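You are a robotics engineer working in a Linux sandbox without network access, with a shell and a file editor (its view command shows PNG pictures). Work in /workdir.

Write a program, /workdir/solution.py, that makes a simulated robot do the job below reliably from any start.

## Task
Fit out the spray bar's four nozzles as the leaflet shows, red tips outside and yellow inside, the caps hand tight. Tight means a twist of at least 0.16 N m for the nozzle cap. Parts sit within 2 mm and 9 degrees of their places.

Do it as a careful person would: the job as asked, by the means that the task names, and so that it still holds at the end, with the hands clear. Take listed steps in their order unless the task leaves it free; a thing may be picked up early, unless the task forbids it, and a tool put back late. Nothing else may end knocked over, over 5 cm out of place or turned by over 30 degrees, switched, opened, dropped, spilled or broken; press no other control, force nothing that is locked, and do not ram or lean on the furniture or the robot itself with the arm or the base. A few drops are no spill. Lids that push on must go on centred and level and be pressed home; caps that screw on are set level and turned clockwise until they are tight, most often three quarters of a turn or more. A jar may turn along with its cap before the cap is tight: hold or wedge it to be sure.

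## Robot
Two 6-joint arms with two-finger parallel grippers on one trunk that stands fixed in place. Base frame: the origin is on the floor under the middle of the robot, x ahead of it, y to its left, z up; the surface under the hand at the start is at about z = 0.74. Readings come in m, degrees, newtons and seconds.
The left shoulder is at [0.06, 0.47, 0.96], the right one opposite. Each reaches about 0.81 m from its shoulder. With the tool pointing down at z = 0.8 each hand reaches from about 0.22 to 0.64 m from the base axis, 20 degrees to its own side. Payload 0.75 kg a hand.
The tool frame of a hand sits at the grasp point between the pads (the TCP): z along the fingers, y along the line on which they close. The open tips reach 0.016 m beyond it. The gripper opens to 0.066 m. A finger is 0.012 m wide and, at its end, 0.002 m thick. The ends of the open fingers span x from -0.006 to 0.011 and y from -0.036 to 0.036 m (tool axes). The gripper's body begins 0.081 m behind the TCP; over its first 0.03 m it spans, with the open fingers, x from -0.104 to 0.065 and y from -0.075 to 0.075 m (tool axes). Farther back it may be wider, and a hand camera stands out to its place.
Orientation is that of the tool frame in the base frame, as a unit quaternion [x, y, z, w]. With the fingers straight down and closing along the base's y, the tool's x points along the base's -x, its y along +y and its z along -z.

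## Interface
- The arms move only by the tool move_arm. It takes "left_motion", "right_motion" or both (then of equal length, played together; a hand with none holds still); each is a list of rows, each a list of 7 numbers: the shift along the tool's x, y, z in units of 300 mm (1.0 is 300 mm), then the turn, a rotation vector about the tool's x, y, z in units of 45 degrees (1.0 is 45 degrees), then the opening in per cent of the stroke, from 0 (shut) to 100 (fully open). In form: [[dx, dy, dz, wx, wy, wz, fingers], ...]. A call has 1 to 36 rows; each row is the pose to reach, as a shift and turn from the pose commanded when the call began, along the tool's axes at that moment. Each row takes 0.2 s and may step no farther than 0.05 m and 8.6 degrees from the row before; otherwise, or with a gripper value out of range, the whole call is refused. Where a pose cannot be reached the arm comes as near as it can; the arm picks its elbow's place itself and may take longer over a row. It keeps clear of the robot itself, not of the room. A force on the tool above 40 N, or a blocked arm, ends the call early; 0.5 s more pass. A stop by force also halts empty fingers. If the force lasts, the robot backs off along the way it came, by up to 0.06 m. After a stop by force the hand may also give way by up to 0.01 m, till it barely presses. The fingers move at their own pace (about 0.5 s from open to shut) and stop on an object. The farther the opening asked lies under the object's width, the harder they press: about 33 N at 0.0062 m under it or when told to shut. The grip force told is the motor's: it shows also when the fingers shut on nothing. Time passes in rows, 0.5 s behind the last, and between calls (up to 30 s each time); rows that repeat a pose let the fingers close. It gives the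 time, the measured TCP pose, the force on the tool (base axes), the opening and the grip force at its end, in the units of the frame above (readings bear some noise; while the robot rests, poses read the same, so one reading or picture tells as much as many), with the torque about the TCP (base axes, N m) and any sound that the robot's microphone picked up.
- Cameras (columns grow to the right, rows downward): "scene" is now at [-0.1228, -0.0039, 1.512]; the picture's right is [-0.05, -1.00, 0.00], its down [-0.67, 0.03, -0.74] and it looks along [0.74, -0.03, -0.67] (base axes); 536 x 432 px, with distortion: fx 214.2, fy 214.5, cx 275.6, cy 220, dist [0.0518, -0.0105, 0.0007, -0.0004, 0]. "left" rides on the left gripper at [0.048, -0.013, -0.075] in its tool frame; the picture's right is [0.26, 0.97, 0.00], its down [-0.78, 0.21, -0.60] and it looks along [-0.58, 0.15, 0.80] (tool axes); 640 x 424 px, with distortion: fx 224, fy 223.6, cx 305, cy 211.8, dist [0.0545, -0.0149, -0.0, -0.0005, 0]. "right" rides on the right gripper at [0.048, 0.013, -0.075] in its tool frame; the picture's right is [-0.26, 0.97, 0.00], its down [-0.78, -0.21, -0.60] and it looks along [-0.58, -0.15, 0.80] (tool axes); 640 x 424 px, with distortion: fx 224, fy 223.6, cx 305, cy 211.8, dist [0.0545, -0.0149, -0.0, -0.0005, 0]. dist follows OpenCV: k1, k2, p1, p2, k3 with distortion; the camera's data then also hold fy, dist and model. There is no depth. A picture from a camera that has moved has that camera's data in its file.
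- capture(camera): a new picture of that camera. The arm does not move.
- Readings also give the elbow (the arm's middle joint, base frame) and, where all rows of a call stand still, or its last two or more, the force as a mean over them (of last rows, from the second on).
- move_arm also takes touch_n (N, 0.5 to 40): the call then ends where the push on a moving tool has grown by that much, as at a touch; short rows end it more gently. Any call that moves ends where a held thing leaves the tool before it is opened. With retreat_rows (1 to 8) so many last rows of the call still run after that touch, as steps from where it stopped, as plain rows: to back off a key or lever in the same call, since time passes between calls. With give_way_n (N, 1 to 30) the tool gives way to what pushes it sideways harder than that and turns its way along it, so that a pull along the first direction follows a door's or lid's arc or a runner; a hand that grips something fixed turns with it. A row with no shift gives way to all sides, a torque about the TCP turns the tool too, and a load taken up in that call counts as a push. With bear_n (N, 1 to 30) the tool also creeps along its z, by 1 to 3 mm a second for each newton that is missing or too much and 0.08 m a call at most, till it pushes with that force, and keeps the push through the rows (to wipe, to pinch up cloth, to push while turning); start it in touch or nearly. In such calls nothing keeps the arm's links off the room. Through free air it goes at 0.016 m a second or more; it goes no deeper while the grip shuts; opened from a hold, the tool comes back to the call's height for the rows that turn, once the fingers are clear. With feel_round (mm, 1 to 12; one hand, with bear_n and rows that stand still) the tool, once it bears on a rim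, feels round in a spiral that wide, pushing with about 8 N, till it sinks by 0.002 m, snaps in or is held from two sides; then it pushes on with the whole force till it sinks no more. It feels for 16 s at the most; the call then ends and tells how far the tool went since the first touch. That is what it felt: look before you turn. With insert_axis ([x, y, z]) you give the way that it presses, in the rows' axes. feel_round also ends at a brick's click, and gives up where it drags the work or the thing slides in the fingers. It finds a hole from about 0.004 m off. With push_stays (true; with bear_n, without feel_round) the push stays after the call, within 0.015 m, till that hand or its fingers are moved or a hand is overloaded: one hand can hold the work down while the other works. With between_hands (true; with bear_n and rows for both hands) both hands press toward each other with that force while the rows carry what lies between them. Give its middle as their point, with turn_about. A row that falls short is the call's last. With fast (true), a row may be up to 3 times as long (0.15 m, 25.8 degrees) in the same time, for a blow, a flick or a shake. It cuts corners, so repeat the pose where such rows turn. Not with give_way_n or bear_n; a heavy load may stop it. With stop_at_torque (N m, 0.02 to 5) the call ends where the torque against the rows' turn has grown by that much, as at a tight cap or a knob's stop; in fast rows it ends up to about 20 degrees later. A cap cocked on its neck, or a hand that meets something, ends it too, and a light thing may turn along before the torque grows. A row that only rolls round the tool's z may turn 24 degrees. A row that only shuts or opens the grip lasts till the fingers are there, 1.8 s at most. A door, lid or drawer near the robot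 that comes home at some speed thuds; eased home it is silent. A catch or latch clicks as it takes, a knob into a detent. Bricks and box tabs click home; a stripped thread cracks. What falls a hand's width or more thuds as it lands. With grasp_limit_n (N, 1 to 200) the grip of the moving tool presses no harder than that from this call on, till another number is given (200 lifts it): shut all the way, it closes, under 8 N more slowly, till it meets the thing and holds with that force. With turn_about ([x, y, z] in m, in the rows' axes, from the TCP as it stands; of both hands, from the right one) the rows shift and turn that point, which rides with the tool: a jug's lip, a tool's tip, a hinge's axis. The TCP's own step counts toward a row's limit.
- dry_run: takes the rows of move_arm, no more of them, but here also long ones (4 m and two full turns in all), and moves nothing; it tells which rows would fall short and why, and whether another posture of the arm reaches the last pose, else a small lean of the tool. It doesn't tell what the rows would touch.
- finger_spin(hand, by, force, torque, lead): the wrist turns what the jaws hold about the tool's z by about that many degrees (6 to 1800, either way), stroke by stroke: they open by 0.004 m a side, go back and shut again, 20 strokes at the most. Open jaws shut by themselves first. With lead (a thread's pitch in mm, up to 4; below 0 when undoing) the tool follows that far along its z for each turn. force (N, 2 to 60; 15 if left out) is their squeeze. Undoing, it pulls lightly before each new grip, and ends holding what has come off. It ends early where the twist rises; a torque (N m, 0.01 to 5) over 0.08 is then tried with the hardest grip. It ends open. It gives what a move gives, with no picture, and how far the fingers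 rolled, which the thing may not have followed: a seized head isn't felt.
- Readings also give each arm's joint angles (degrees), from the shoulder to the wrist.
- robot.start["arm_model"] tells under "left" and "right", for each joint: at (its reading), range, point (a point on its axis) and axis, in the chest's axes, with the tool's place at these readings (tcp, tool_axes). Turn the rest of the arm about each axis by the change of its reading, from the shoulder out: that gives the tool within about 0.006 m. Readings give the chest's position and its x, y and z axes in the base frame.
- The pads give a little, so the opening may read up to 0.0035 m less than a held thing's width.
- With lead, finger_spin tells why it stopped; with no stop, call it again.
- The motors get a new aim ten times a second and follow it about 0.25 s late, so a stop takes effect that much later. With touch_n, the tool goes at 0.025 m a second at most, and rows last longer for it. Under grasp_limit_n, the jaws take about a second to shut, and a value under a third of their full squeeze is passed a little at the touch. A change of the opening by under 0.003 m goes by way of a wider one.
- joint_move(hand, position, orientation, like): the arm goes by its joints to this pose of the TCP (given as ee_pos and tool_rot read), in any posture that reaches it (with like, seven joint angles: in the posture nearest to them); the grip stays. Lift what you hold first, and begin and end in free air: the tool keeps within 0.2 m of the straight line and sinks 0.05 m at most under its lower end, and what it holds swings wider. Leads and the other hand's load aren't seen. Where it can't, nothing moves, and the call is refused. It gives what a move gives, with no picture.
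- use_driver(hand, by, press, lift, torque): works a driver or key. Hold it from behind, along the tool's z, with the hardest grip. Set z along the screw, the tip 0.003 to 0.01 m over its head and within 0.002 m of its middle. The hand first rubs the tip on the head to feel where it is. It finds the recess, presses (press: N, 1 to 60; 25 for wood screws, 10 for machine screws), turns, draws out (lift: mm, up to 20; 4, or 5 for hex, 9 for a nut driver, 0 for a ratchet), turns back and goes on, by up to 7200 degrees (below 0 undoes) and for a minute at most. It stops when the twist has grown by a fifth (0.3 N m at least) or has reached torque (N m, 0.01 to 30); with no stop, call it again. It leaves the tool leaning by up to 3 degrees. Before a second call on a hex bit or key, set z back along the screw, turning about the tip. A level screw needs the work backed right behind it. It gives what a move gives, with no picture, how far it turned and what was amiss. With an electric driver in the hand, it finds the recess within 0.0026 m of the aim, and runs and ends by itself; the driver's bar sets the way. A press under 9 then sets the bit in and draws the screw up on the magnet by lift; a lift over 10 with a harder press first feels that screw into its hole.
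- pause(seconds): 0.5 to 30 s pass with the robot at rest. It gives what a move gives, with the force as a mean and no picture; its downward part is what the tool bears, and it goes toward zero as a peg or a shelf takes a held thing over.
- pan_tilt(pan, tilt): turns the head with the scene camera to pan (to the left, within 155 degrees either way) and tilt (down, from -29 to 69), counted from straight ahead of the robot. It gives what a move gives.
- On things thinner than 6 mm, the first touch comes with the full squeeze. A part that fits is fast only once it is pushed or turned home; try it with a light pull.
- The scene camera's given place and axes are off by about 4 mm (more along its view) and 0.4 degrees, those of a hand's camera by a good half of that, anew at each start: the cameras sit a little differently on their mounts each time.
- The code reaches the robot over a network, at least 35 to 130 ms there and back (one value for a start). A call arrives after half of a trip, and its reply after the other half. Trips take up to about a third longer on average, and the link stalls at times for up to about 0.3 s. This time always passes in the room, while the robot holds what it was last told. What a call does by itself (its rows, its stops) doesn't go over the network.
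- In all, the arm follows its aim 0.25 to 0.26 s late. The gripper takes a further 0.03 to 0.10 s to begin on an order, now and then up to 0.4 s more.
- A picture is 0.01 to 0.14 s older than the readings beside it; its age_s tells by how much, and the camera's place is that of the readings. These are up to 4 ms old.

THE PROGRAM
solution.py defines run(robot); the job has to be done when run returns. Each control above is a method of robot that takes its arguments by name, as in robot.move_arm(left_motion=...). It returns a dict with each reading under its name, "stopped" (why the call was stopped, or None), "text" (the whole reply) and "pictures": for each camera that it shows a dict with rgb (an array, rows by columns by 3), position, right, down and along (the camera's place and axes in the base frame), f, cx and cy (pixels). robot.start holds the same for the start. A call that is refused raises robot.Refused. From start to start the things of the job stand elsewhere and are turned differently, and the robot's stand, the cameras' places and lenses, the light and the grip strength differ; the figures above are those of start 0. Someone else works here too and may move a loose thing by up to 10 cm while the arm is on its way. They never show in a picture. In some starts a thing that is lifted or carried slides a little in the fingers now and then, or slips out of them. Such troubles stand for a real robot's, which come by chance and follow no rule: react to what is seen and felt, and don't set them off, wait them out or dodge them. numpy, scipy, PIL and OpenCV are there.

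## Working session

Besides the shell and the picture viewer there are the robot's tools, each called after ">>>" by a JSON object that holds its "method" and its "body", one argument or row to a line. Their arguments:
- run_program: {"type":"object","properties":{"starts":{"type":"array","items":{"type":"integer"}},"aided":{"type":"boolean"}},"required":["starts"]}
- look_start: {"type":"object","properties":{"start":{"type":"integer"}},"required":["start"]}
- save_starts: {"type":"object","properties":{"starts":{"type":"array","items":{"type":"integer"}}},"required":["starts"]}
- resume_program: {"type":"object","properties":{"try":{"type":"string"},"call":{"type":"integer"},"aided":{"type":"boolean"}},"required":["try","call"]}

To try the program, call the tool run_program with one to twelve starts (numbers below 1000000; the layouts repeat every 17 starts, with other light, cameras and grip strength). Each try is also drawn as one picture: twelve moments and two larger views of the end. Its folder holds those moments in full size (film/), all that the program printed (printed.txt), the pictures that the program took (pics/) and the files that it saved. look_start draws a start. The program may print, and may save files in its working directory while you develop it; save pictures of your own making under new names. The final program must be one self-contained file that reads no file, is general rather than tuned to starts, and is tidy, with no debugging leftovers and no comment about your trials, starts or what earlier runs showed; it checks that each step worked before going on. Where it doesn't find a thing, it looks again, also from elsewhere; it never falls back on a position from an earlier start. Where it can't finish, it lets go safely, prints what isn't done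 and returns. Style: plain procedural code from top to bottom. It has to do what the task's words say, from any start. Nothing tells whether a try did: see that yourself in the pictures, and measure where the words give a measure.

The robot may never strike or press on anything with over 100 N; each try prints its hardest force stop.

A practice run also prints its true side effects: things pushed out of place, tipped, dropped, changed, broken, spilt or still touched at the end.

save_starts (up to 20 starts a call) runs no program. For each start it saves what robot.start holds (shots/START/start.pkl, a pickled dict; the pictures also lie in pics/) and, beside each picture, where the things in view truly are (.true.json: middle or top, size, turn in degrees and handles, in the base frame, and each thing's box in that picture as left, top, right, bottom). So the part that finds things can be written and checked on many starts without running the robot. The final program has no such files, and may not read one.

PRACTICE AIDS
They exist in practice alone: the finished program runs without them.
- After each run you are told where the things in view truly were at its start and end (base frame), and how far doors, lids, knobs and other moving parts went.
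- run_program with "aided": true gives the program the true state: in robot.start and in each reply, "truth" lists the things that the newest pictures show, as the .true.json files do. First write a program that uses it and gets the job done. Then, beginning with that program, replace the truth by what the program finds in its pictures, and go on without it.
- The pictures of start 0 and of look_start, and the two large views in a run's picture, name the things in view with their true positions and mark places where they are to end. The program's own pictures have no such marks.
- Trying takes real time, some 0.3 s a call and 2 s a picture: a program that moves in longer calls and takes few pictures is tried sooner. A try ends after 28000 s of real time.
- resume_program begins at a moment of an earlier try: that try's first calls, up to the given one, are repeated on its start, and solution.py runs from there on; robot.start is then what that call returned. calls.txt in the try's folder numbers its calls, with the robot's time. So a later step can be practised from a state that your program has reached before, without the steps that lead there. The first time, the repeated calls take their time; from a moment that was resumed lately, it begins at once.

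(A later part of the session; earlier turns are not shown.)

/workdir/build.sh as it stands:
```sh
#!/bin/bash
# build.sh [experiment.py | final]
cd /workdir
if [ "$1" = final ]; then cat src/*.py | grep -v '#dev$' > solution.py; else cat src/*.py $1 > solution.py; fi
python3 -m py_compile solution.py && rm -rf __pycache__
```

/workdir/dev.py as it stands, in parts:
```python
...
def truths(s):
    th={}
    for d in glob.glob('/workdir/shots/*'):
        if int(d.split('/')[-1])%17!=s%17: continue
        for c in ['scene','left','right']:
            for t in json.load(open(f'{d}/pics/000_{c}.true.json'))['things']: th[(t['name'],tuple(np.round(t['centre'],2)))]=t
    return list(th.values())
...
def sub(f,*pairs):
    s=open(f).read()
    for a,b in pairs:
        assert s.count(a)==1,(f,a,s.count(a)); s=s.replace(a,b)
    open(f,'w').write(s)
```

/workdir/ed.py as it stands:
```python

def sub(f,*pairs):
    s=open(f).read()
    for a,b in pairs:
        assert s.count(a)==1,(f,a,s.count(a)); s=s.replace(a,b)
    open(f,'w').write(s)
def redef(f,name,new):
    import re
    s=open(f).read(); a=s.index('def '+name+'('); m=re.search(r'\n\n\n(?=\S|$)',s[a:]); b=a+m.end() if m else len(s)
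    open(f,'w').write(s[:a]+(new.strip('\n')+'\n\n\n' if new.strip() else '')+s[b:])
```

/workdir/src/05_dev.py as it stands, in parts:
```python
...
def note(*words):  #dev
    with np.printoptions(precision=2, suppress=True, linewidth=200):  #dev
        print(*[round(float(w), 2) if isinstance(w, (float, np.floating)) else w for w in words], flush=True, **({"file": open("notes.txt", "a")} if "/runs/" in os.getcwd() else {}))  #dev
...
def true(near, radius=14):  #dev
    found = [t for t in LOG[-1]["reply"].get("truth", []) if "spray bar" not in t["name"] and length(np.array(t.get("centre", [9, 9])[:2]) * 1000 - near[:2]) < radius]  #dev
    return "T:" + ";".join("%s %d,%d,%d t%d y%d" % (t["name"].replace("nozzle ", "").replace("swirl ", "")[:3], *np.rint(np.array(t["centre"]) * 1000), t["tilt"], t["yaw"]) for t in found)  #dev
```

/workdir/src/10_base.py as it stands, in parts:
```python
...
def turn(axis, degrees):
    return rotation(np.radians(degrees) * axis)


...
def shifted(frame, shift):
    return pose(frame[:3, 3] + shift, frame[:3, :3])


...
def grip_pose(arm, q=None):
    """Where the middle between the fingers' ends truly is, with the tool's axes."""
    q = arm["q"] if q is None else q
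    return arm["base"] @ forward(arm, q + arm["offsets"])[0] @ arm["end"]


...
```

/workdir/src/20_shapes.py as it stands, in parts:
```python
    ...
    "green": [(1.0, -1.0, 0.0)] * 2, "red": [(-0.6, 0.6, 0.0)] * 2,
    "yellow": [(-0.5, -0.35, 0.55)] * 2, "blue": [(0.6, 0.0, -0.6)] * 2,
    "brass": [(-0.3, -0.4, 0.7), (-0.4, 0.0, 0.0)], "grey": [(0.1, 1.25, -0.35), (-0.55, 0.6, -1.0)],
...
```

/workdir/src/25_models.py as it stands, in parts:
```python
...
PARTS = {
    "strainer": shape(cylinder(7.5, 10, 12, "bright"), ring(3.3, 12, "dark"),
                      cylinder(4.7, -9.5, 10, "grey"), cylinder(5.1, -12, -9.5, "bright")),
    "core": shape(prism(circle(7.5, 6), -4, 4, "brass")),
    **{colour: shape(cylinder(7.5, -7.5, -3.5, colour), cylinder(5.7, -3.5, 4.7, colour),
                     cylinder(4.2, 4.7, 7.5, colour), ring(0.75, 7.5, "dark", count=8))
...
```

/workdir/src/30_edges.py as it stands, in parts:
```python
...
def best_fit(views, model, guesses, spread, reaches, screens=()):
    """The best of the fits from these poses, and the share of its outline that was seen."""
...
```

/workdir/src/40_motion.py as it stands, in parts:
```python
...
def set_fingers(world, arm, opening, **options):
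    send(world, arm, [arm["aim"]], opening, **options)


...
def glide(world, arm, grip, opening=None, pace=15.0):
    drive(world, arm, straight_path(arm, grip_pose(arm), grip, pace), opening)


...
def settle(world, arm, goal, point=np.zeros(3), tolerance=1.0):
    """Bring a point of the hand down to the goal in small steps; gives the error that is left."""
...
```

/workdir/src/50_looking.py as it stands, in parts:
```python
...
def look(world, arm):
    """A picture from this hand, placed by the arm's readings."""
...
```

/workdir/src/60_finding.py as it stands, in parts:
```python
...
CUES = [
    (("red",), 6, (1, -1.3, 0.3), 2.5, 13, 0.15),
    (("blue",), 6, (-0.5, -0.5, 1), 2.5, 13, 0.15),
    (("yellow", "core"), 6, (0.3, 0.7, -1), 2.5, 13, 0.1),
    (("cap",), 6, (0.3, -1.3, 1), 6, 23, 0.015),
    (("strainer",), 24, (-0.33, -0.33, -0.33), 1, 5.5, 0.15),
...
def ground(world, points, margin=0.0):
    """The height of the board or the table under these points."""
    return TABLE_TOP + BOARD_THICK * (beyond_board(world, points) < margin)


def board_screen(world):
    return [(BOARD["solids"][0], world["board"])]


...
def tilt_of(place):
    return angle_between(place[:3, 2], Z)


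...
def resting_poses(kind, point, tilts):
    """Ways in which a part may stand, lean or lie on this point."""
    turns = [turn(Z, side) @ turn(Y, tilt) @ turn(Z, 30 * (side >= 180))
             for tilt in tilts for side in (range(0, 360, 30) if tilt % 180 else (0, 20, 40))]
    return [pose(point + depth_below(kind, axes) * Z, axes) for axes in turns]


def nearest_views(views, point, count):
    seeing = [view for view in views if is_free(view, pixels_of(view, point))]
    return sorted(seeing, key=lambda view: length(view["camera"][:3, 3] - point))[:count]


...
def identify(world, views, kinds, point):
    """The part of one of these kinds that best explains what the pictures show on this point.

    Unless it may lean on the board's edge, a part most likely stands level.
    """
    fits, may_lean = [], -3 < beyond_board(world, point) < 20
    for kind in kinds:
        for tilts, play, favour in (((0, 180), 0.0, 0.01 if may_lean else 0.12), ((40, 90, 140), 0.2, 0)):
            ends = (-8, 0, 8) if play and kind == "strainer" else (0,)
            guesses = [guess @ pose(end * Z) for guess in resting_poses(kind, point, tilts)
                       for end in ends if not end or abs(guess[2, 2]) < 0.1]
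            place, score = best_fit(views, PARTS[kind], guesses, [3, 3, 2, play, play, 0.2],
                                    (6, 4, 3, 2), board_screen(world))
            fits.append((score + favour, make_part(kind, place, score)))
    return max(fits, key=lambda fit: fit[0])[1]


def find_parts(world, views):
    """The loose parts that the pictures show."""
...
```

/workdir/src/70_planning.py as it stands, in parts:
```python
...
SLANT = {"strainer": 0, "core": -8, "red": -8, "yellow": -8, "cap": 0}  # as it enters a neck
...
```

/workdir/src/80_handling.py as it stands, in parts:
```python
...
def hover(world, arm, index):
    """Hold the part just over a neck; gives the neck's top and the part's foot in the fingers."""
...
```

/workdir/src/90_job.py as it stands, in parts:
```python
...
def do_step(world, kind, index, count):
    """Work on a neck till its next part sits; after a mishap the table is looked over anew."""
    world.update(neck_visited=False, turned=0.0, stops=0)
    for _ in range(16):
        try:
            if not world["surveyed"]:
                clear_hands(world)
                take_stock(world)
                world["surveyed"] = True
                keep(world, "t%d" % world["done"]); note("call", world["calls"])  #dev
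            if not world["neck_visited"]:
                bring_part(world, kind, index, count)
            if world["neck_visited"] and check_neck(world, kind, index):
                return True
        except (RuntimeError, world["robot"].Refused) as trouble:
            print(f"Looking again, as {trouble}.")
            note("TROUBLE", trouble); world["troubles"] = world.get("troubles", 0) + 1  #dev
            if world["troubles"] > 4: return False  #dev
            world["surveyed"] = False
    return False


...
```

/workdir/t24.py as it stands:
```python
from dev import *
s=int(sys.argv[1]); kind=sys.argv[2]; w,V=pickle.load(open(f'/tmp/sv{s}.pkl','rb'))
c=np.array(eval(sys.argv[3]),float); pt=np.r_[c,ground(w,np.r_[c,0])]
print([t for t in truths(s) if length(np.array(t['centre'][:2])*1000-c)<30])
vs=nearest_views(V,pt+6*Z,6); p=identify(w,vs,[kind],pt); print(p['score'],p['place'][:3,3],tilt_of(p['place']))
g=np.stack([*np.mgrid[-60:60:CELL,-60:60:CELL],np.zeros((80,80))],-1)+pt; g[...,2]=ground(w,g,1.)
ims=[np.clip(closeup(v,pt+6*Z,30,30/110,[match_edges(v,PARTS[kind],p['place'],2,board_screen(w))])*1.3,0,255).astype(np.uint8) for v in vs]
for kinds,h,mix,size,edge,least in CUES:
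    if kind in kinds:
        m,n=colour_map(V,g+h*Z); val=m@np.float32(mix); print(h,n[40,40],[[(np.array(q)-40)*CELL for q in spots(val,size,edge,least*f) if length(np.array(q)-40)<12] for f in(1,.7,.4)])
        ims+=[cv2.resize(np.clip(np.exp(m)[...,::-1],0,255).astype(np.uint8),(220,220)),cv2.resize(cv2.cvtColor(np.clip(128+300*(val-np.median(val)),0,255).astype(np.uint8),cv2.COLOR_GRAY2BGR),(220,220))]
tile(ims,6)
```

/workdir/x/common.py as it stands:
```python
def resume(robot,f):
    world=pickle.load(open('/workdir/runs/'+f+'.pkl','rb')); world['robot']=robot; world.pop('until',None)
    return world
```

```bash
cd /workdir && python3 -c "
from dev import *
print([(t['name'][:7],t['centre'],t['tilt']) for t in truths(1) if 'yel' in t['name'] or 'core' in t['name']])
w,V=pickle.load(open('/tmp/sv1.pkl','rb')); CUES[:]=CUES[2:3]
for p in find_parts(w,V): print(p['kind'],round(p['score'],2),p['place'][:3,3],tilt_of(p['place']))
print(w['board'][:3,3])
"
```

```text
[('swirl c', [0.366, -0.222, 0.758], 0), ('swirl c', [0.414, 0.238, 0.758], 0), ('yellow ', [0.324, -0.344, 0.761], 0), ('swirl c', [0.445, -0.152, 0.758], 0), ('yellow ', [0.483, 0.076, 0.761], 0), ('swirl c', [0.314, 0.021, 0.758], 0)]
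yellow 0.78 [478.16  72.02 762.66] 0.0
core 0.84 [410.28 234.9  757.46] 0.0
yellow 0.51 [ 316.34 -347.38  756.32] 180.0
core 0.84 [ 438.85 -155.52  757.94] 0.0
core 0.79 [308.98  18.28 758.05] 0.0
core 0.54 [ 358.88 -225.64  758.39] 0.0
core 0.63 [334.82 -22.98 758.21] 0.0
core 0.53 [ 391.03 -279.64  757.79] 0.0
core 0.47 [ 453.46 -524.51  746.67] 61.46088854559213
[449.78 -43.66 754.  ]
```

```bash
cd /workdir && python3 t24.py 1 yellow 318,-347; ls -la /tmp/sv1.pkl /tmp/sv3.pkl
```

```text
[{'name': 'yellow spray tip', 'centre': [0.324, -0.344, 0.761], 'size': [0.015, 0.015, 0.015], 'yaw': -37.0, 'tilt': 0, 'foot_top_z': [0.754, 0.769], 'box': [194, 114, 206, 126]}]
0.5020708948385687 [ 316.3  -347.43  756.38] 180.0
6 9 [[array([1.5, 1.5])], [array([1.5, 1.5])], [array([1.5, 1.5])]]
-rw-r--r-- 1 agent agent 32591895 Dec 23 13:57 /tmp/sv1.pkl
-rw-r--r-- 1 agent agent 30419808 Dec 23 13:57 /tmp/sv3.pkl
```

View /workdir/v/a.png

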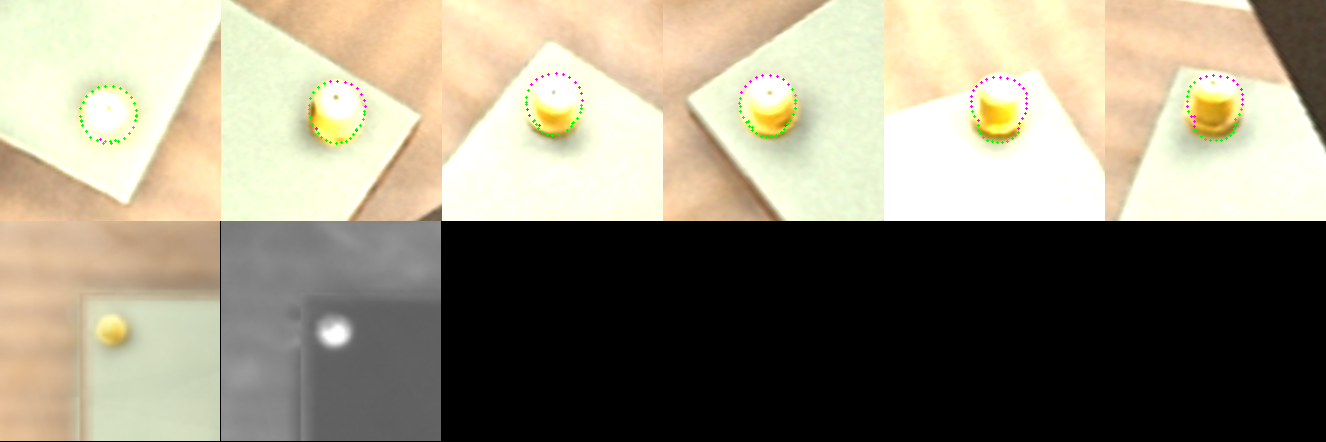

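```bash
cd /workdir && cat > p1.py <<'E'
from ed import *
sub('src/60_finding.py',('''            place, score = best_fit(views, PARTS[kind], guesses, [3, 3, 2, play, play, 0.2],
                                    (6, 4, 3, 2), board_screen(world))
''','''            spread = [3, 3, 2 if play else 0.15, play, play, 0.2]
            place, score = best_fit(views, PARTS[kind], guesses, spread, (6, 4, 3, 2),
                                    board_screen(world))
'''))
sub('src/20_shapes.py',('''"yellow": [(-0.5, -0.35, 0.55)] * 2,''','''"yellow": [(-0.5, -0.35, 0.55), (-0.5, 0.0, 0.0)],'''))
E
python3 p1.py; cat > t25.py <<'E'
from dev import *
from multiprocessing import Pool
def ev(s):
    w,V=pickle.load(open(f'/tmp/sv{s}.pkl','rb')); out=[]
    for t in truths(s):
        kind={'yel':'yellow','swi':'core','red':'red'}.get(t['name'][:3])
        if kind and t['tilt']%180<5:
            c=np.array(t['centre'])*1000; pt=np.r_[c[:2],ground(w,c)]; vs=nearest_views(V,pt+6*Z,6)
            pt[:2]=best_fit(vs,PARTS[kind],resting_poses(kind,pt,[t['tilt']]),[5,5,.15,0,0,.2],(12,8,4,2))[0][:2,3]
            H=[('red',0),('red',180)] if kind=='red' else [('yellow',0),('yellow',180),('core',0)]
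            S={h:best_fit(vs,PARTS[h[0]],resting_poses(h[0],pt,[h[1]]),[3,3,.15,0,0,.2],(6,4,3,2),board_screen(w))[1] for h in H}
            me=S.pop((kind,180*(t['tilt']>90 and kind!='core'))); out.append('%s%d%+d'%(kind[0],100*me,100*(me-max(S.values()))))
    return f'{s} '+' '.join(sorted(out))
print('\n'.join(Pool(2).map(ev,[0,1,3,4,11,12,18,19,20,21,22,23,27,32,38])))
E
time python3 t25.py
```

```text
0 c74+27 c80+35 c81+36 r80+40 r85+38 y73+27 y82+19
1 c53+14 c79+38 c83+42 c85+39 r79+43 r80+31 y52+8 y73+9
3 c74+39 c77+32 c80+37 c81+43 r76+41 y84+14 y86+9
4 c75+30 c76+31 c77+31 c78+33 r74+24 y74+4 y80+5
11 c72+32 c75+28 c80+38 c81+39 r80+38 r80+45 y73+22 y85+14
12 c76+27 c79+31 c82+34 c82+34 r67+18 r79+38 y83+13
18 c70+33 c77+37 c79+45 c83+37 r79+40 r81+33 y76+21 y87+14
19 c57+23 c76+40 c77+39 c86+47 r79+39 r79+41 r79+52 y85+23 y87+16
20 c69+34 c73+37 c75+40 c78+34 r64+31 y79+15 y86+15
21 c76+38 c81+42 c84+43 c84+49 r76+31 y80+17 y84+6
22 c62+29 c76+34 c76+36 r75+34 r80+55 y84+21
23 c58+15 c67+27 c70+35 r72+27 r74+31 y85+8 y87+15
27 c68+32 c75+32 c78+38 c80+33 r65+28 r81+49 y80+21 y82+14
32 c75+38 c82+44 c85+49 r69+35 r78+41 y81+13 y83+32
38 c71+30 c76+33 c77+33 c78+30 r75+27 y76+7 y78+2
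real	0m23.948s
user	0m42.365s
sys	0m0.478s
```

```bash
cd /workdir && sed -i "s/out.append('%s%d%+d'%(kind\[0\],100\*me,100\*(me-max(S.values()))))/out.append('%s%d'%(kind[0],100*me)+''.join('%+d'%(100*(me-x)) for x in S.values()))/; s/{'yel':'yellow','swi':'core','red':'red'}/{'yel':'yellow'}/; s/print('\\\\n'.join/print(' | '.join/" t25.py; python3 t25.py; sed -i 's/"yellow": \[(-0.5, -0.35, 0.55), (-0.5, 0.0, 0.0)\]/"yellow": [(-0.5, -0.35, 0.55)] * 2/' src/20_shapes.py; python3 t25.py; sed -i 's/"yellow": \[(-0.5, -0.35, 0.55)\] \* 2/"yellow": [(-0.3, -0.4, 0.7), (-0.4, 0.0, 0.0)]/' src/20_shapes.py; python3 t25.py
```

```text
0 y73+33+27 y82+34+19 | 1 y52+17+8 y73+33+9 | 3 y84+44+14 y86+37+9 | 4 y74+38+4 y80+34+5 | 11 y73+31+22 y85+36+14 | 12 y83+28+13 | 18 y76+40+21 y87+43+14 | 19 y85+47+23 y87+42+16 | 20 y79+35+15 y86+34+15 | 21 y80+44+17 y84+44+6 | 22 y84+44+21 | 23 y85+42+8 y87+43+15 | 27 y80+49+21 y82+41+14 | 32 y81+52+13 y83+36+32 | 38 y76+34+7 y78+31+2
0 y74+35+27 y80+31+16 | 1 y42+9-1 y73+34+8 | 3 y84+44+14 y86+37+9 | 4 y74+38+5 y80+34+5 | 11 y73+32+20 y85+36+14 | 12 y83+28+13 | 18 y75+40+19 y87+43+14 | 19 y85+51+23 y87+42+16 | 20 y79+36+14 y86+33+14 | 21 y80+46+17 y84+44+6 | 22 y84+43+20 | 23 y85+42+8 y87+43+15 | 27 y81+49+22 y82+42+14 | 32 y81+52+13 y83+36+32 | 38 y76+34+7 y78+31+2
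0 y48+6+1 y71+25+7 | 1 y43+10+0 y65+34+1 | 3 y78+46+7 y84+35+7 | 4 y75+40+4 y77+31+2 | 11 y48+0-2 y74+26+4 | 12 y77+22+8 | 18 y63+28+8 y83+39+10 | 19 y78+41+16 y81+35+10 | 20 y73+30+9 y81+28+10 | 21 y78+42+15 y80+44+3 | 22 y74+29+12 | 23 y83+39+10 y84+41+8 | 27 y73+31+14 y74+26+5 | 32 y65+23+14 y80+48+13 | 38 y74+28+0 y74+35+5
```

```bash
cd /workdir && cat > p1.py <<'E'
from ed import *
sub('src/20_shapes.py',('''"yellow": [(-0.3, -0.4, 0.7), (-0.4, 0.0, 0.0)],''','''"yellow": [(-0.5, -0.35, 0.55), (-0.5, 0.0, 0.0)],'''))
sub('src/60_finding.py',('''fits.append((score + favour, make''','''fits.append((score + favour + 0.06 * (kind == "yellow"), make'''),
('''    Unless it may lean on the board's edge, a part most likely stands level.
''','''    Unless it may lean on the board's edge, a part most likely stands level. A core's outline
    fits a yellow tip better than the other way round, so the tip is given a lead.
'''))
f='src/90_job.py'
sub(f,('''if world["troubles"] > 4: return False''','''if world["troubles"] > world.get("patience", 4): return False'''))
E
python3 p1.py; cat > x/e17.py <<'E'
EXTRA={"until":12,"patience":7}
_insert=insert
def insert(world,arm,index):
    rng=np.random.default_rng(int(world['board'][1,3]*1000)%100000+world['done'])
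    if 'faults' not in world: world['faults']={int(rng.integers(0,4)),int(rng.integers(4,6)),int(rng.integers(6,8)),int(rng.integers(8,12))}
    if world['done'] not in world['faults']: return _insert(world,arm,index)
    world['faults'].remove(world['done']); kind=arm['load'][0]; wedge=world['done'] in (4,5)
    if wedge: SLANT['core']=-28
    top,foot=hover(world,arm,index); SLANT['core']=-8
    if top is None: return False
    above=shifted(grip_pose(arm),8*Z)
    if wedge: settle(world,arm,top+0.5*Z,arm['load'][1][:3,3],0.6); off=0
    else:
        off=rng.uniform(2,9); settle(world,arm,top+2*Z+turn(Z,rng.uniform(0,360))@X*off,foot,1)
    set_fingers(world,arm,arm['width']+25); arm['load']=None
    note('  FAULT',kind,off,look(world,arm)['n'],true(top,60))
    glide(world,arm,above,45,pace=5)
    return True
E
./build.sh "x/common.py x/e17.py"; python3 -c "import solution"
```

```text
(no output)
```

>>> {"method": "run_program", "body": {
  "starts": [35,36,37,43,45,46,47,50],
  "aided": true
}}

```text
start 35: the program ran to its end; ended at 1648 s after 830 calls; force stops 0; side effects: none; picture: runs/029_start35/film.png
truly, at the start (base frame, m): nozzle strainer middle [0.434, -0.001, 0.766], turned 14.0 degrees; swirl core middle [0.366, -0.222, 0.758], turned -47.0 degrees; red spray tip middle [0.34, -0.02, 0.761], turned -149.0 degrees; nozzle strainer middle [0.31, 0.162, 0.766], turned 49.0 degrees; swirl core middle [0.414, 0.238, 0.758], turned -151.0 degrees; yellow spray tip middle [0.324, -0.344, 0.761], turned -37.0 degrees; nozzle strainer middle [0.365, 0.049, 0.766], turned -90.0 degrees; swirl core middle [0.445, -0.152, 0.758], turned 135.0 degrees; yellow spray tip middle [0.483, 0.076, 0.761], turned 2.0 degrees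; nozzle strainer middle [0.479, 0.015, 0.766], turned -99.0 degrees; swirl core middle [0.314, 0.021, 0.758], turned 7.0 degrees; red spray tip middle [0.398, -0.276, 0.761], turned -86.0 degrees; nozzle cap middle [0.386, -0.059, 0.763], turned 132.0 degrees; nozzle cap middle [0.377, -0.131, 0.763], turned 100.0 degrees; nozzle cap middle [0.507, -0.382, 0.749], turned 143.0 degrees; nozzle cap middle [0.294, -0.14, 0.757], turned 40.0 degrees
truly, at the end (base frame, m): yellow spray tip middle [0.53, 0.01, 0.813], turned -40.0 degrees; swirl core middle [0.531, 0.005, 0.8], turned 76.0 degrees; nozzle cap middle [0.386, -0.059, 0.763], turned 132.0 degrees; nozzle cap middle [0.377, -0.131, 0.763], turned 100.0 degrees; nozzle cap middle [0.507, -0.382, 0.749], turned 143.0 degrees; nozzle cap middle [0.293, -0.14, 0.756], turned 40.0 degrees; spark plug packet middle [0.43, -0.525, 0.75], turned -6.0 degrees; service kit box left front ear middle [0.376, -0.63, 0.741], turned to -0.0 degrees (shut 90.0, open 0.0); service kit box left side middle [0.463, -0.63, 0.741], turned to 0.0 degrees (shut 90.0, open 0.0); blue spray tip middle [0.44, -0.284, 0.761], turned -90.0 degrees; fuel filter packet middle [0.55, -0.525, 0.75], turned -85.0 degrees; service kit box left back ear middle [0.548, -0.63, 0.741], turned to 0.0 degrees (shut 90.0, open 0.0); service kit box wall top middle [0.351, -0.75, 0.741], turned to -0.0 degrees (shut 90.0, open 0.0); service kit box inner wall middle [0.325, -0.75, 0.741], turned to -0.0 degrees (shut 90.0, open 0.0); service kit box front wall middle [0.378, -0.75, 0.741], turned to -0.0 degrees (shut 90.0, open 0.0); service kit box middle [0.463, -0.75, 0.741], turned -90.0 degrees
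truly, parts that move: service kit box left front ear turns from 90 (shut) to 0 (open) degrees: -0 at the start, -0 to -0 on the way, -0 at the end; service kit box left side turns from 90 (shut) to 0 (open) degrees: 0 at the start, 0 to 0 on the way, 0 at the end; service kit box left back ear turns from 90 (shut) to 0 (open) degrees: 0 at the start, 0 to 0 on the way, 0 at the end; service kit box left lid wing turns from 90 (shut) to 0 (open) degrees: 0 at the start, 0 to 0 on the way, 0 at the end; service kit box front wall turns from 90 (shut) to 0 (open) degrees: -0 at the start, -0 to -0 on the way, -0 at the end; service kit box wall top turns from 90 (shut) to 0 (open) degrees: -0 at the start, -0 to -0 on the way, -0 at the end; service kit box inner wall turns from 90 (shut) to 0 (open) degrees: -0 at the start, -0 to -0 on the way, -0 at the end
Looking again, as the robot reports: stopped in row 4 (left hand): the held thing left the tool; the commanded pose is now the measured one.
Looking again, as the fingers missed a core.
Looking again, as the fingers missed a core.
Looking again, as the fingers missed a core.
Looking again, as the fingers missed a core.

start 36: the program ran to its end; ended at 1592 s after 711 calls; force stops 0; side effects: bar core2 is still touched; picture: runs/029_start36/film.png
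truly, at the start (base frame, m): nozzle strainer middle [0.386, 0.069, 0.766], turned -115.0 degrees; swirl core middle [0.445, 0.143, 0.758], turned -147.0 degrees; red spray tip middle [0.485, 0.185, 0.761], turned -174.0 degrees; nozzle strainer middle [0.334, 0.21, 0.752], turned -7.0 degrees; swirl core middle [0.525, 0.249, 0.758], turned 103.0 degrees; yellow spray tip middle [0.485, -0.135, 0.761], turned 21.0 degrees; nozzle strainer middle [0.395, 0.338, 0.752], turned 166.0 degrees; swirl core middle [0.371, 0.176, 0.758], turned -99.0 degrees; yellow spray tip middle [0.395, 0.021, 0.761], turned 105.0 degrees; nozzle strainer middle [0.472, 0.286, 0.766], turned 47.0 degrees; red spray tip middle [0.333, -0.308, 0.747], turned 45.0 degrees; nozzle cap middle [0.546, -0.333, 0.749], turned -96.0 degrees; nozzle cap middle [0.534, -0.108, 0.763], turned 104.0 degrees; nozzle cap middle [0.49, -0.358, 0.749], turned 54.0 degrees; nozzle cap middle [0.545, -0.244, 0.763], turned 168.0 degrees; blue spray tip middle [0.49, -0.05, 0.761], turned -90.0 degrees
truly, at the end (base frame, m): swirl core middle [0.445, 0.143, 0.758], turned -147.0 degrees; red spray tip middle [0.486, 0.185, 0.761], turned -174.0 degrees; yellow spray tip middle [0.485, -0.135, 0.761], turned 21.0 degrees; swirl core middle [0.338, 0.479, 0.959], turned -78.0 degrees; swirl core middle [0.489, 0.016, 0.758], turned -143.0 degrees; red spray tip middle [0.333, -0.308, 0.747], turned 45.0 degrees; nozzle cap middle [0.546, -0.333, 0.749], turned -96.0 degrees; nozzle cap middle [0.534, -0.108, 0.763], turned 104.0 degrees; nozzle cap middle [0.49, -0.358, 0.749], turned 54.0 degrees; nozzle cap middle [0.545, -0.244, 0.763], turned 168.0 degrees; service kit box left front ear middle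 [0.426, -0.58, 0.741], turned to -0.0 degrees (shut 90.0, open 0.0); spark plug packet middle [0.48, -0.475, 0.75], turned -6.0 degrees; service kit box left side middle [0.514, -0.58, 0.741], turned to 0.0 degrees (shut 90.0, open 0.0); service kit box inner wall middle [0.375, -0.7, 0.741], turned to -0.0 degrees (shut 90.0, open 0.0); service kit box wall top middle [0.401, -0.7, 0.741], turned to -0.0 degrees (shut 90.0, open 0.0); service kit box front wall middle [0.428, -0.7, 0.741], turned to -0.0 degrees (shut 90.0, open 0.0)
truly, parts that move: service kit box left front ear turns from 90 (shut) to 0 (open) degrees: -0 at the start, -0 to -0 on the way, -0 at the end; service kit box left side turns from 90 (shut) to 0 (open) degrees: 0 at the start, 0 to 0 on the way, 0 at the end; service kit box inner wall turns from 90 (shut) to 0 (open) degrees: -0 at the start, -0 to -0 on the way, -0 at the end; service kit box wall top turns from 90 (shut) to 0 (open) degrees: -0 at the start, -0 to -0 on the way, -0 at the end; service kit box left back ear turns from 90 (shut) to 0 (open) degrees: 0 at the start, 0 to 0 on the way, 0 at the end; service kit box front wall turns from 90 (shut) to 0 (open) degrees: -0 at the start, -0 to -0 on the way, -0 at the end
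Looking again, as a strainer is not where it was.
Looking again, as the robot reports: stopped in row 1 (left hand): the held thing left the tool; the commanded pose is now the measured one.
Looking again, as a pose is out of the left arm's reach.
Looking again, as there is no room to set a core down.
Looking again, as there is no room to set a core down.
Looking again, as there is no room to set a core down.
Looking again, as the robot reports: stopped in row 9 (left hand): the held thing left the tool; the commanded pose is now the measured one.
Looking again, as there is no room to set a core down.

start 37: the program ran to its end; ended at 1917 s after 871 calls; force stops 0; side effects: bar core0 is still touched; picture: runs/029_start37/film.png
truly, at the start (base frame, m): nozzle strainer middle [0.453, 0.103, 0.766], turned -117.0 degrees; swirl core middle [0.423, 0.233, 0.758], turned -99.0 degrees; nozzle strainer middle [0.54, 0.0, 0.766], turned 73.0 degrees; swirl core middle [0.542, 0.082, 0.758], turned 36.0 degrees; yellow spray tip middle [0.528, -0.171, 0.761], turned 46.0 degrees; nozzle strainer middle [0.389, -0.021, 0.766], turned 21.0 degrees; swirl core middle [0.436, 0.047, 0.758], turned -103.0 degrees; yellow spray tip middle [0.475, 0.026, 0.761], turned -167.0 degrees; swirl core middle [0.529, 0.281, 0.758], turned 97.0 degrees; red spray tip middle [0.346, -0.223, 0.748], turned 107.0 degrees; nozzle cap middle [0.405, -0.36, 0.749], turned -107.0 degrees; nozzle cap middle [0.465, -0.326, 0.749], turned -9.0 degrees; nozzle cap middle [0.51, -0.117, 0.763], turned 22.0 degrees; nozzle cap middle [0.549, -0.359, 0.749], turned 138.0 degrees; blue spray tip middle [0.49, -0.234, 0.761], turned -90.0 degrees; spray bar board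 middle [0.505, 0.01, 0.752], turned -90.0 degrees
truly, at the end (base frame, m): swirl core middle [0.341, 0.48, 0.961], turned 159.0 degrees; red spray tip middle [0.346, -0.223, 0.748], turned 107.0 degrees; nozzle cap middle [0.405, -0.36, 0.749], turned -107.0 degrees; nozzle cap middle [0.465, -0.326, 0.749], turned -9.0 degrees; nozzle cap middle [0.51, -0.117, 0.763], turned 22.0 degrees; nozzle cap middle [0.549, -0.359, 0.749], turned 138.0 degrees; spark plug packet middle [0.48, -0.475, 0.75], turned -6.0 degrees; service kit box left front ear middle [0.426, -0.58, 0.741], turned to -0.0 degrees (shut 90.0, open 0.0); service kit box left side middle [0.513, -0.58, 0.741], turned to 0.0 degrees (shut 90.0, open 0.0); service kit box inner wall middle [0.375, -0.7, 0.741], turned to -0.0 degrees (shut 90.0, open 0.0); service kit box wall top middle [0.401, -0.7, 0.741], turned to -0.0 degrees (shut 90.0, open 0.0); service kit box front wall middle [0.428, -0.7, 0.741], turned to -0.0 degrees (shut 90.0, open 0.0); fuel filter packet middle [0.6, -0.475, 0.75], turned -85.0 degrees; service kit box left back ear middle [0.598, -0.58, 0.741], turned to 0.0 degrees (shut 90.0, open 0.0); service kit box middle [0.513, -0.7, 0.741], turned -90.0 degrees; service kit box back wall middle [0.599, -0.7, 0.741], turned to -0.0 degrees (shut 90.0, open 0.0)
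truly, parts that move: service kit box left front ear turns from 90 (shut) to 0 (open) degrees: -0 at the start, -0 to -0 on the way, -0 at the end; service kit box left side turns from 90 (shut) to 0 (open) degrees: 0 at the start, 0 to 0 on the way, 0 at the end; service kit box inner wall turns from 90 (shut) to 0 (open) degrees: -0 at the start, -0 to -0 on the way, -0 at the end; service kit box wall top turns from 90 (shut) to 0 (open) degrees: -0 at the start, -0 to -0 on the way, -0 at the end; service kit box front wall turns from 90 (shut) to 0 (open) degrees: -0 at the start, -0 to -0 on the way, -0 at the end; service kit box left back ear turns from 90 (shut) to 0 (open) degrees: 0 at the start, 0 to 0 on the way, 0 at the end; service kit box back wall turns from 90 (shut) to 0 (open) degrees: -0 at the start, -0 to -0 on the way, -0 at the end
Looking again, as a strainer is not where it was.
Looking again, as a pose is out of the left arm's reach.
Looking again, as there is no room to set a core down.
Looking again, as there is no room to set a core down.
Looking again, as there is no room to set a core down.
Looking again, as there is no room to set a core down.
Looking again, as there is no room to set a core down.
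Looking again, as there is no room to set a core down.

start 43: the program ran to its end; ended at 1775 s after 812 calls; force stops 0; side effects: bar core3 is still touched; picture: runs/029_start43/film.png
truly, at the start (base frame, m): nozzle strainer middle [0.56, 0.312, 0.766], turned 176.0 degrees; swirl core middle [0.421, 0.008, 0.758], turned -156.0 degrees; red spray tip middle [0.404, 0.043, 0.761], turned 95.0 degrees; nozzle strainer middle [0.38, 0.09, 0.766], turned 145.0 degrees; swirl core middle [0.532, 0.176, 0.758], turned 107.0 degrees; yellow spray tip middle [0.384, -0.364, 0.748], turned -60.0 degrees; nozzle strainer middle [0.344, 0.111, 0.752], turned -12.0 degrees; swirl core middle [0.414, -0.038, 0.758], turned 107.0 degrees; yellow spray tip middle [0.383, -0.264, 0.761], turned 5.0 degrees; nozzle strainer middle [0.455, 0.312, 0.766], turned 142.0 degrees; swirl core middle [0.367, 0.019, 0.758], turned -96.0 degrees; red spray tip middle [0.404, -0.086, 0.761], turned 50.0 degrees; nozzle cap middle [0.361, -0.061, 0.763], turned 162.0 degrees; nozzle cap middle [0.478, -0.361, 0.749], turned -2.0 degrees; nozzle cap middle [0.531, -0.28, 0.763], turned -160.0 degrees; nozzle cap middle [0.431, -0.281, 0.763], turned 165.0 degrees
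truly, at the end (base frame, m): swirl core middle [0.421, 0.008, 0.758], turned -156.0 degrees; red spray tip middle [0.404, 0.043, 0.761], turned 94.0 degrees; yellow spray tip middle [0.384, -0.364, 0.748], turned -60.0 degrees; yellow spray tip middle [0.383, -0.264, 0.761], turned 5.0 degrees; swirl core middle [0.338, 0.483, 0.959], turned 75.0 degrees; nozzle cap middle [0.361, -0.061, 0.763], turned 162.0 degrees; nozzle cap middle [0.478, -0.361, 0.749], turned -2.0 degrees; nozzle cap middle [0.531, -0.28, 0.763], turned -160.0 degrees; nozzle cap middle [0.431, -0.281, 0.763], turned 165.0 degrees; spark plug packet middle [0.48, -0.475, 0.75], turned -6.0 degrees; service kit box left front ear middle [0.426, -0.58, 0.741], turned to -0.0 degrees (shut 90.0, open 0.0); service kit box left side middle [0.513, -0.58, 0.741], turned to 0.0 degrees (shut 90.0, open 0.0); service kit box inner wall middle [0.375, -0.7, 0.741], turned to -0.0 degrees (shut 90.0, open 0.0); service kit box wall top middle [0.401, -0.7, 0.741], turned to -0.0 degrees (shut 90.0, open 0.0); service kit box front wall middle [0.428, -0.7, 0.741], turned to -0.0 degrees (shut 90.0, open 0.0); fuel filter packet middle [0.6, -0.475, 0.75], turned -85.0 degrees
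truly, parts that move: service kit box left front ear turns from 90 (shut) to 0 (open) degrees: -0 at the start, -0 to -0 on the way, -0 at the end; service kit box left side turns from 90 (shut) to 0 (open) degrees: 0 at the start, 0 to 0 on the way, 0 at the end; service kit box inner wall turns from 90 (shut) to 0 (open) degrees: -0 at the start, -0 to -0 on the way, -0 at the end; service kit box left back ear turns from 90 (shut) to 0 (open) degrees: 0 at the start, 0 to 0 on the way, 0 at the end; service kit box wall top turns from 90 (shut) to 0 (open) degrees: -0 at the start, -0 to -0 on the way, -0 at the end; service kit box front wall turns from 90 (shut) to 0 (open) degrees: -0 at the start, -0 to -0 on the way, -0 at the end
Looking again, as a pose is out of the left arm's reach.
Looking again, as there is no room to set a core down.
Looking again, as there is no room to set a core down.
Looking again, as there is no room to set a core down.
Looking again, as there is no room to set a core down.
Looking again, as there is no room to set a core down.
Looking again, as there is no room to set a core down.
Looking again, as there is no room to set a core down.

start 45: the program ran to its end; ended at 2356 s after 1171 calls; force stops 0; side effects: none; picture: runs/029_start45/film.png
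truly, at the start (base frame, m): nozzle strainer middle [0.47, 0.207, 0.766], turned 119.0 degrees; swirl core middle [0.501, 0.345, 0.758], turned -122.0 degrees; red spray tip middle [0.37, 0.147, 0.761], turned -38.0 degrees; nozzle strainer middle [0.364, 0.244, 0.766], turned -54.0 degrees; swirl core middle [0.409, 0.064, 0.758], turned 145.0 degrees; yellow spray tip middle [0.513, -0.251, 0.761], turned -95.0 degrees; nozzle strainer middle [0.534, 0.289, 0.766], turned 146.0 degrees; swirl core middle [0.376, -0.092, 0.758], turned -147.0 degrees; yellow spray tip middle [0.347, 0.204, 0.748], turned 71.0 degrees; nozzle strainer middle [0.434, 0.268, 0.766], turned 143.0 degrees; swirl core middle [0.434, 0.345, 0.758], turned -84.0 degrees; red spray tip middle [0.532, -0.204, 0.761], turned 14.0 degrees; nozzle cap middle [0.434, -0.247, 0.763], turned 134.0 degrees; nozzle cap middle [0.497, 0.085, 0.763], turned 10.0 degrees; nozzle cap middle [0.368, -0.036, 0.763], turned 47.0 degrees; nozzle cap middle [0.481, -0.054, 0.763], turned 151.0 degrees
truly, at the end (base frame, m): red spray tip middle [0.58, 0.196, 0.811], turned 135.0 degrees; swirl core middle [0.58, 0.016, 0.804], turned 70.0 degrees; yellow spray tip middle [0.408, 0.105, 0.761], turned -53.0 degrees; nozzle cap middle [0.434, -0.247, 0.763], turned 134.0 degrees; nozzle cap middle [0.497, 0.085, 0.763], turned 10.0 degrees; nozzle cap middle [0.368, -0.036, 0.763], turned 47.0 degrees; nozzle cap middle [0.481, -0.054, 0.763], turned 151.0 degrees; service kit box left front ear middle [0.426, -0.53, 0.741], turned to -0.0 degrees (shut 90.0, open 0.0); spark plug packet middle [0.48, -0.425, 0.75], turned -6.0 degrees; service kit box inner wall middle [0.375, -0.65, 0.741], turned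 to -0.0 degrees (shut 90.0, open 0.0); service kit box wall top middle [0.401, -0.65, 0.741], turned to -0.0 degrees (shut 90.0, open 0.0); service kit box left side middle [0.514, -0.53, 0.741], turned to 0.0 degrees (shut 90.0, open 0.0); service kit box front wall middle [0.428, -0.65, 0.741], turned to -0.0 degrees (shut 90.0, open 0.0); service kit box middle [0.514, -0.65, 0.741], turned -90.0 degrees; fuel filter packet middle [0.6, -0.425, 0.75], turned -85.0 degrees; service kit box left back ear middle [0.598, -0.53, 0.741], turned to 0.0 degrees (shut 90.0, open 0.0)
truly, parts that move: service kit box left front ear turns from 90 (shut) to 0 (open) degrees: -0 at the start, -0 to -0 on the way, -0 at the end; service kit box inner wall turns from 90 (shut) to 0 (open) degrees: -0 at the start, -0 to -0 on the way, -0 at the end; service kit box wall top turns from 90 (shut) to 0 (open) degrees: -0 at the start, -0 to -0 on the way, -0 at the end; service kit box left side turns from 90 (shut) to 0 (open) degrees: 0 at the start, 0 to 0 on the way, 0 at the end; service kit box front wall turns from 90 (shut) to 0 (open) degrees: -0 at the start, -0 to -0 on the way, -0 at the end; service kit box left back ear turns from 90 (shut) to 0 (open) degrees: 0 at the start, 0 to 0 on the way, 0 at the end; service kit box right front ear turns from 90 (shut) to 0 (open) degrees: -0 at the start, -0 to -0 on the way, -0 at the end; service kit box back wall turns from 90 (shut) to 0 (open) degrees: -0 at the start, -0 to -0 on the way, -0 at the end
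Looking again, as a strainer is not where it was.
Looking again, as a pose is out of the left arm's reach.
Looking again, as a yellow is not where it was.
Looking again, as the fingers missed a yellow.

start 46: the program ran to its end; ended at 1199 s after 612 calls; force stops 0; side effects: none; picture: runs/029_start46/film.png
truly, at the start (base frame, m): nozzle strainer middle [0.433, 0.165, 0.766], turned 62.0 degrees; swirl core middle [0.261, -0.166, 0.758], turned 124.0 degrees; red spray tip middle [0.264, -0.364, 0.748], turned -162.0 degrees; nozzle strainer middle [0.425, -0.002, 0.766], turned -32.0 degrees; swirl core middle [0.379, 0.35, 0.744], turned 1.0 degrees; nozzle strainer middle [0.354, 0.311, 0.766], turned -93.0 degrees; swirl core middle [0.292, 0.044, 0.758], turned -136.0 degrees; yellow spray tip middle [0.338, -0.226, 0.761], turned -174.0 degrees; nozzle strainer middle [0.48, 0.257, 0.766], turned 116.0 degrees; swirl core middle [0.369, 0.15, 0.758], turned -96.0 degrees; red spray tip middle [0.428, 0.052, 0.761], turned 171.0 degrees; nozzle cap middle [0.292, -0.036, 0.763], turned 89.0 degrees; nozzle cap middle [0.271, -0.243, 0.763], turned 103.0 degrees; nozzle cap middle [0.328, -0.359, 0.749], turned 149.0 degrees; nozzle cap middle [0.322, -0.093, 0.763], turned 75.0 degrees; blue spray tip middle [0.39, -0.05, 0.761], turned -90.0 degrees
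truly, at the end (base frame, m): swirl core middle [0.481, -0.125, 0.8], turned 179.0 degrees; red spray tip middle [0.481, -0.125, 0.811], turned 109.0 degrees; swirl core middle [0.48, 0.146, 0.8], turned 1.0 degrees; yellow spray tip middle [0.48, -0.035, 0.811], turned 120.0 degrees; swirl core middle [0.48, -0.034, 0.8], turned 161.0 degrees; yellow spray tip middle [0.48, 0.056, 0.811], turned -34.0 degrees; red spray tip middle [0.484, 0.147, 0.813], turned 87.0 degrees; nozzle cap middle [0.292, -0.036, 0.763], turned 89.0 degrees; nozzle cap middle [0.271, -0.243, 0.763], turned 103.0 degrees; nozzle cap middle [0.328, -0.359, 0.749], turned 149.0 degrees; nozzle cap middle [0.322, -0.093, 0.763], turned 75.0 degrees; spark plug packet middle [0.38, -0.475, 0.75], turned -6.0 degrees; service kit box left front ear middle [0.326, -0.58, 0.741], turned to -0.0 degrees (shut 90.0, open 0.0); service kit box left side middle [0.414, -0.58, 0.741], turned to 0.0 degrees (shut 90.0, open 0.0); fuel filter packet middle [0.5, -0.475, 0.75], turned -85.0 degrees; service kit box left back ear middle [0.498, -0.58, 0.741], turned to 0.0 degrees (shut 90.0, open 0.0)
truly, parts that move: service kit box left front ear turns from 90 (shut) to 0 (open) degrees: -0 at the start, -0 to -0 on the way, -0 at the end; service kit box left side turns from 90 (shut) to 0 (open) degrees: 0 at the start, 0 to 0 on the way, 0 at the end; service kit box left back ear turns from 90 (shut) to 0 (open) degrees: 0 at the start, 0 to 0 on the way, 0 at the end; service kit box front wall turns from 90 (shut) to 0 (open) degrees: -0 at the start, -0 to -0 on the way, -0 at the end; service kit box left lid wing turns from 90 (shut) to 0 (open) degrees: 0 at the start, 0 to 0 on the way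, 0 at the end; service kit box wall top turns from 90 (shut) to 0 (open) degrees: -0 at the start, -0 to -0 on the way, -0 at the end
Looking again, as a pose is out of the left arm's reach.
Looking again, as the fingers missed a core.

start 47: the program ran to its end; ended at 1803 s after 814 calls; force stops 0; side effects: bar core1 is still touched; picture: runs/029_start47/film.png
truly, at the start (base frame, m): nozzle strainer middle [0.386, 0.312, 0.766], turned 90.0 degrees; swirl core middle [0.401, -0.118, 0.758], turned 88.0 degrees; red spray tip middle [0.425, 0.201, 0.761], turned 8.0 degrees; nozzle strainer middle [0.543, -0.135, 0.766], turned 51.0 degrees; swirl core middle [0.363, 0.114, 0.758], turned -174.0 degrees; yellow spray tip middle [0.394, 0.01, 0.761], turned -137.0 degrees; nozzle strainer middle [0.364, -0.039, 0.766], turned -46.0 degrees; yellow spray tip middle [0.543, 0.146, 0.761], turned 80.0 degrees; nozzle strainer middle [0.363, 0.048, 0.766], turned -105.0 degrees; red spray tip middle [0.534, -0.288, 0.761], turned 115.0 degrees; nozzle cap middle [0.379, -0.275, 0.763], turned 6.0 degrees; nozzle cap middle [0.462, -0.297, 0.763], turned 116.0 degrees; nozzle cap middle [0.48, -0.162, 0.763], turned 100.0 degrees; nozzle cap middle [0.562, -0.344, 0.749], turned -11.0 degrees; spray bar board middle [0.505, 0.01, 0.752], turned -90.0 degrees; spray bar pipe middle [0.595, 0.01, 0.781], turned -90.0 degrees
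truly, at the end (base frame, m): swirl core middle [0.401, -0.118, 0.758], turned 88.0 degrees; red spray tip middle [0.425, 0.201, 0.761], turned 8.0 degrees; swirl core middle [0.341, 0.48, 0.958], turned -77.0 degrees; yellow spray tip middle [0.543, 0.146, 0.761], turned 80.0 degrees; nozzle cap middle [0.379, -0.275, 0.763], turned 6.0 degrees; nozzle cap middle [0.462, -0.297, 0.763], turned 116.0 degrees; nozzle cap middle [0.48, -0.162, 0.763], turned 100.0 degrees; nozzle cap middle [0.562, -0.344, 0.749], turned -11.0 degrees; spark plug packet middle [0.48, -0.475, 0.75], turned -6.0 degrees; service kit box left front ear middle [0.426, -0.58, 0.741], turned to -0.0 degrees (shut 90.0, open 0.0); service kit box left side middle [0.513, -0.58, 0.741], turned to 0.0 degrees (shut 90.0, open 0.0); service kit box inner wall middle [0.375, -0.7, 0.741], turned to -0.0 degrees (shut 90.0, open 0.0); service kit box wall top middle [0.401, -0.7, 0.741], turned to -0.0 degrees (shut 90.0, open 0.0); service kit box front wall middle [0.428, -0.7, 0.741], turned to -0.0 degrees (shut 90.0, open 0.0); fuel filter packet middle [0.6, -0.475, 0.75], turned -85.0 degrees; service kit box left back ear middle [0.598, -0.58, 0.741], turned to 0.0 degrees (shut 90.0, open 0.0)
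truly, parts that move: service kit box left front ear turns from 90 (shut) to 0 (open) degrees: -0 at the start, -0 to -0 on the way, -0 at the end; service kit box left side turns from 90 (shut) to 0 (open) degrees: 0 at the start, 0 to 0 on the way, 0 at the end; service kit box inner wall turns from 90 (shut) to 0 (open) degrees: -0 at the start, -0 to -0 on the way, -0 at the end; service kit box wall top turns from 90 (shut) to 0 (open) degrees: -0 at the start, -0 to -0 on the way, -0 at the end; service kit box front wall turns from 90 (shut) to 0 (open) degrees: -0 at the start, -0 to -0 on the way, -0 at the end; service kit box left back ear turns from 90 (shut) to 0 (open) degrees: 0 at the start, 0 to 0 on the way, 0 at the end; service kit box left lid wing turns from 90 (shut) to 0 (open) degrees: 0 at the start, 0 to 0 on the way, 0 at the end
Looking again, as a strainer is not where it was.
Looking again, as a strainer is out of reach.
Looking again, as the fingers missed a strainer.
Looking again, as no loose strainer was found.
Looking again, as the bar is not where it was.
Looking again, as there is no room to set a core down.
Looking again, as there is no room to set a core down.
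Looking again, as there is no room to set a core down.

start 50: the program ran to its end; ended at 1765 s after 803 calls; force stops 0; side effects: bar core2 is still touched; picture: runs/029_start50/film.png
truly, at the start (base frame, m): nozzle strainer middle [0.403, -0.222, 0.766], turned -172.0 degrees; swirl core middle [0.443, 0.003, 0.758], turned -54.0 degrees; red spray tip middle [0.562, -0.371, 0.748], turned -171.0 degrees; nozzle strainer middle [0.512, -0.009, 0.766], turned -2.0 degrees; swirl core middle [0.347, 0.079, 0.747], turned -29.0 degrees; yellow spray tip middle [0.441, -0.322, 0.761], turned -172.0 degrees; nozzle strainer middle [0.337, -0.045, 0.752], turned -52.0 degrees; yellow spray tip middle [0.525, 0.039, 0.761], turned 141.0 degrees; nozzle strainer middle [0.427, 0.206, 0.766], turned -132.0 degrees; swirl core middle [0.381, 0.263, 0.758], turned -18.0 degrees; red spray tip middle [0.588, -0.249, 0.761], turned 97.0 degrees; nozzle cap middle [0.471, -0.416, 0.749], turned 124.0 degrees; nozzle cap middle [0.466, 0.131, 0.763], turned -127.0 degrees; nozzle cap middle [0.394, 0.041, 0.763], turned 35.0 degrees; nozzle cap middle [0.472, -0.057, 0.763], turned -169.0 degrees; blue spray tip middle [0.49, -0.284, 0.761], turned -90.0 degrees
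truly, at the end (base frame, m): red spray tip middle [0.562, -0.371, 0.748], turned -171.0 degrees; swirl core middle [0.335, 0.483, 0.961], turned -95.0 degrees; nozzle cap middle [0.471, -0.416, 0.749], turned 124.0 degrees; nozzle cap middle [0.466, 0.131, 0.763], turned -127.0 degrees; nozzle cap middle [0.394, 0.041, 0.763], turned 35.0 degrees; nozzle cap middle [0.472, -0.057, 0.763], turned -169.0 degrees; spark plug packet middle [0.48, -0.525, 0.75], turned -6.0 degrees; service kit box left front ear middle [0.426, -0.63, 0.741], turned to -0.0 degrees (shut 90.0, open 0.0); service kit box left side middle [0.513, -0.63, 0.741], turned to 0.0 degrees (shut 90.0, open 0.0); fuel filter packet middle [0.6, -0.525, 0.75], turned -85.0 degrees; service kit box inner wall middle [0.375, -0.75, 0.741], turned to -0.0 degrees (shut 90.0, open 0.0); service kit box wall top middle [0.401, -0.75, 0.741], turned to -0.0 degrees (shut 90.0, open 0.0); service kit box front wall middle [0.428, -0.75, 0.741], turned to -0.0 degrees (shut 90.0, open 0.0); service kit box left back ear middle [0.598, -0.63, 0.741], turned to 0.0 degrees (shut 90.0, open 0.0); service kit box middle [0.513, -0.75, 0.741], turned -90.0 degrees; service kit box back wall middle [0.599, -0.75, 0.741], turned to -0.0 degrees (shut 90.0, open 0.0)
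truly, parts that move: service kit box left front ear turns from 90 (shut) to 0 (open) degrees: -0 at the start, -0 to -0 on the way, -0 at the end; service kit box left side turns from 90 (shut) to 0 (open) degrees: 0 at the start, 0 to 0 on the way, 0 at the end; service kit box inner wall turns from 90 (shut) to 0 (open) degrees: -0 at the start, -0 to -0 on the way, -0 at the end; service kit box wall top turns from 90 (shut) to 0 (open) degrees: -0 at the start, -0 to -0 on the way, -0 at the end; service kit box front wall turns from 90 (shut) to 0 (open) degrees: -0 at the start, -0 to -0 on the way, -0 at the end; service kit box left back ear turns from 90 (shut) to 0 (open) degrees: 0 at the start, 0 to 0 on the way, 0 at the end; service kit box left lid wing turns from 90 (shut) to 0 (open) degrees: 0 at the start, 0 to 0 on the way, 0 at the end; service kit box back wall turns from 90 (shut) to 0 (open) degrees: -0 at the start, -0 to -0 on the way, -0 at the end
Looking again, as a strainer is not where it was.
Looking again, as the bar is not where it was.
Looking again, as a pose is out of the left arm's reach.
Looking again, as there is no room to set a core down.
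Looking again, as there is no room to set a core down.
Looking again, as there is no room to set a core down.
Looking again, as there is no room to set a core down.
Looking again, as there is no room to set a core down.
```

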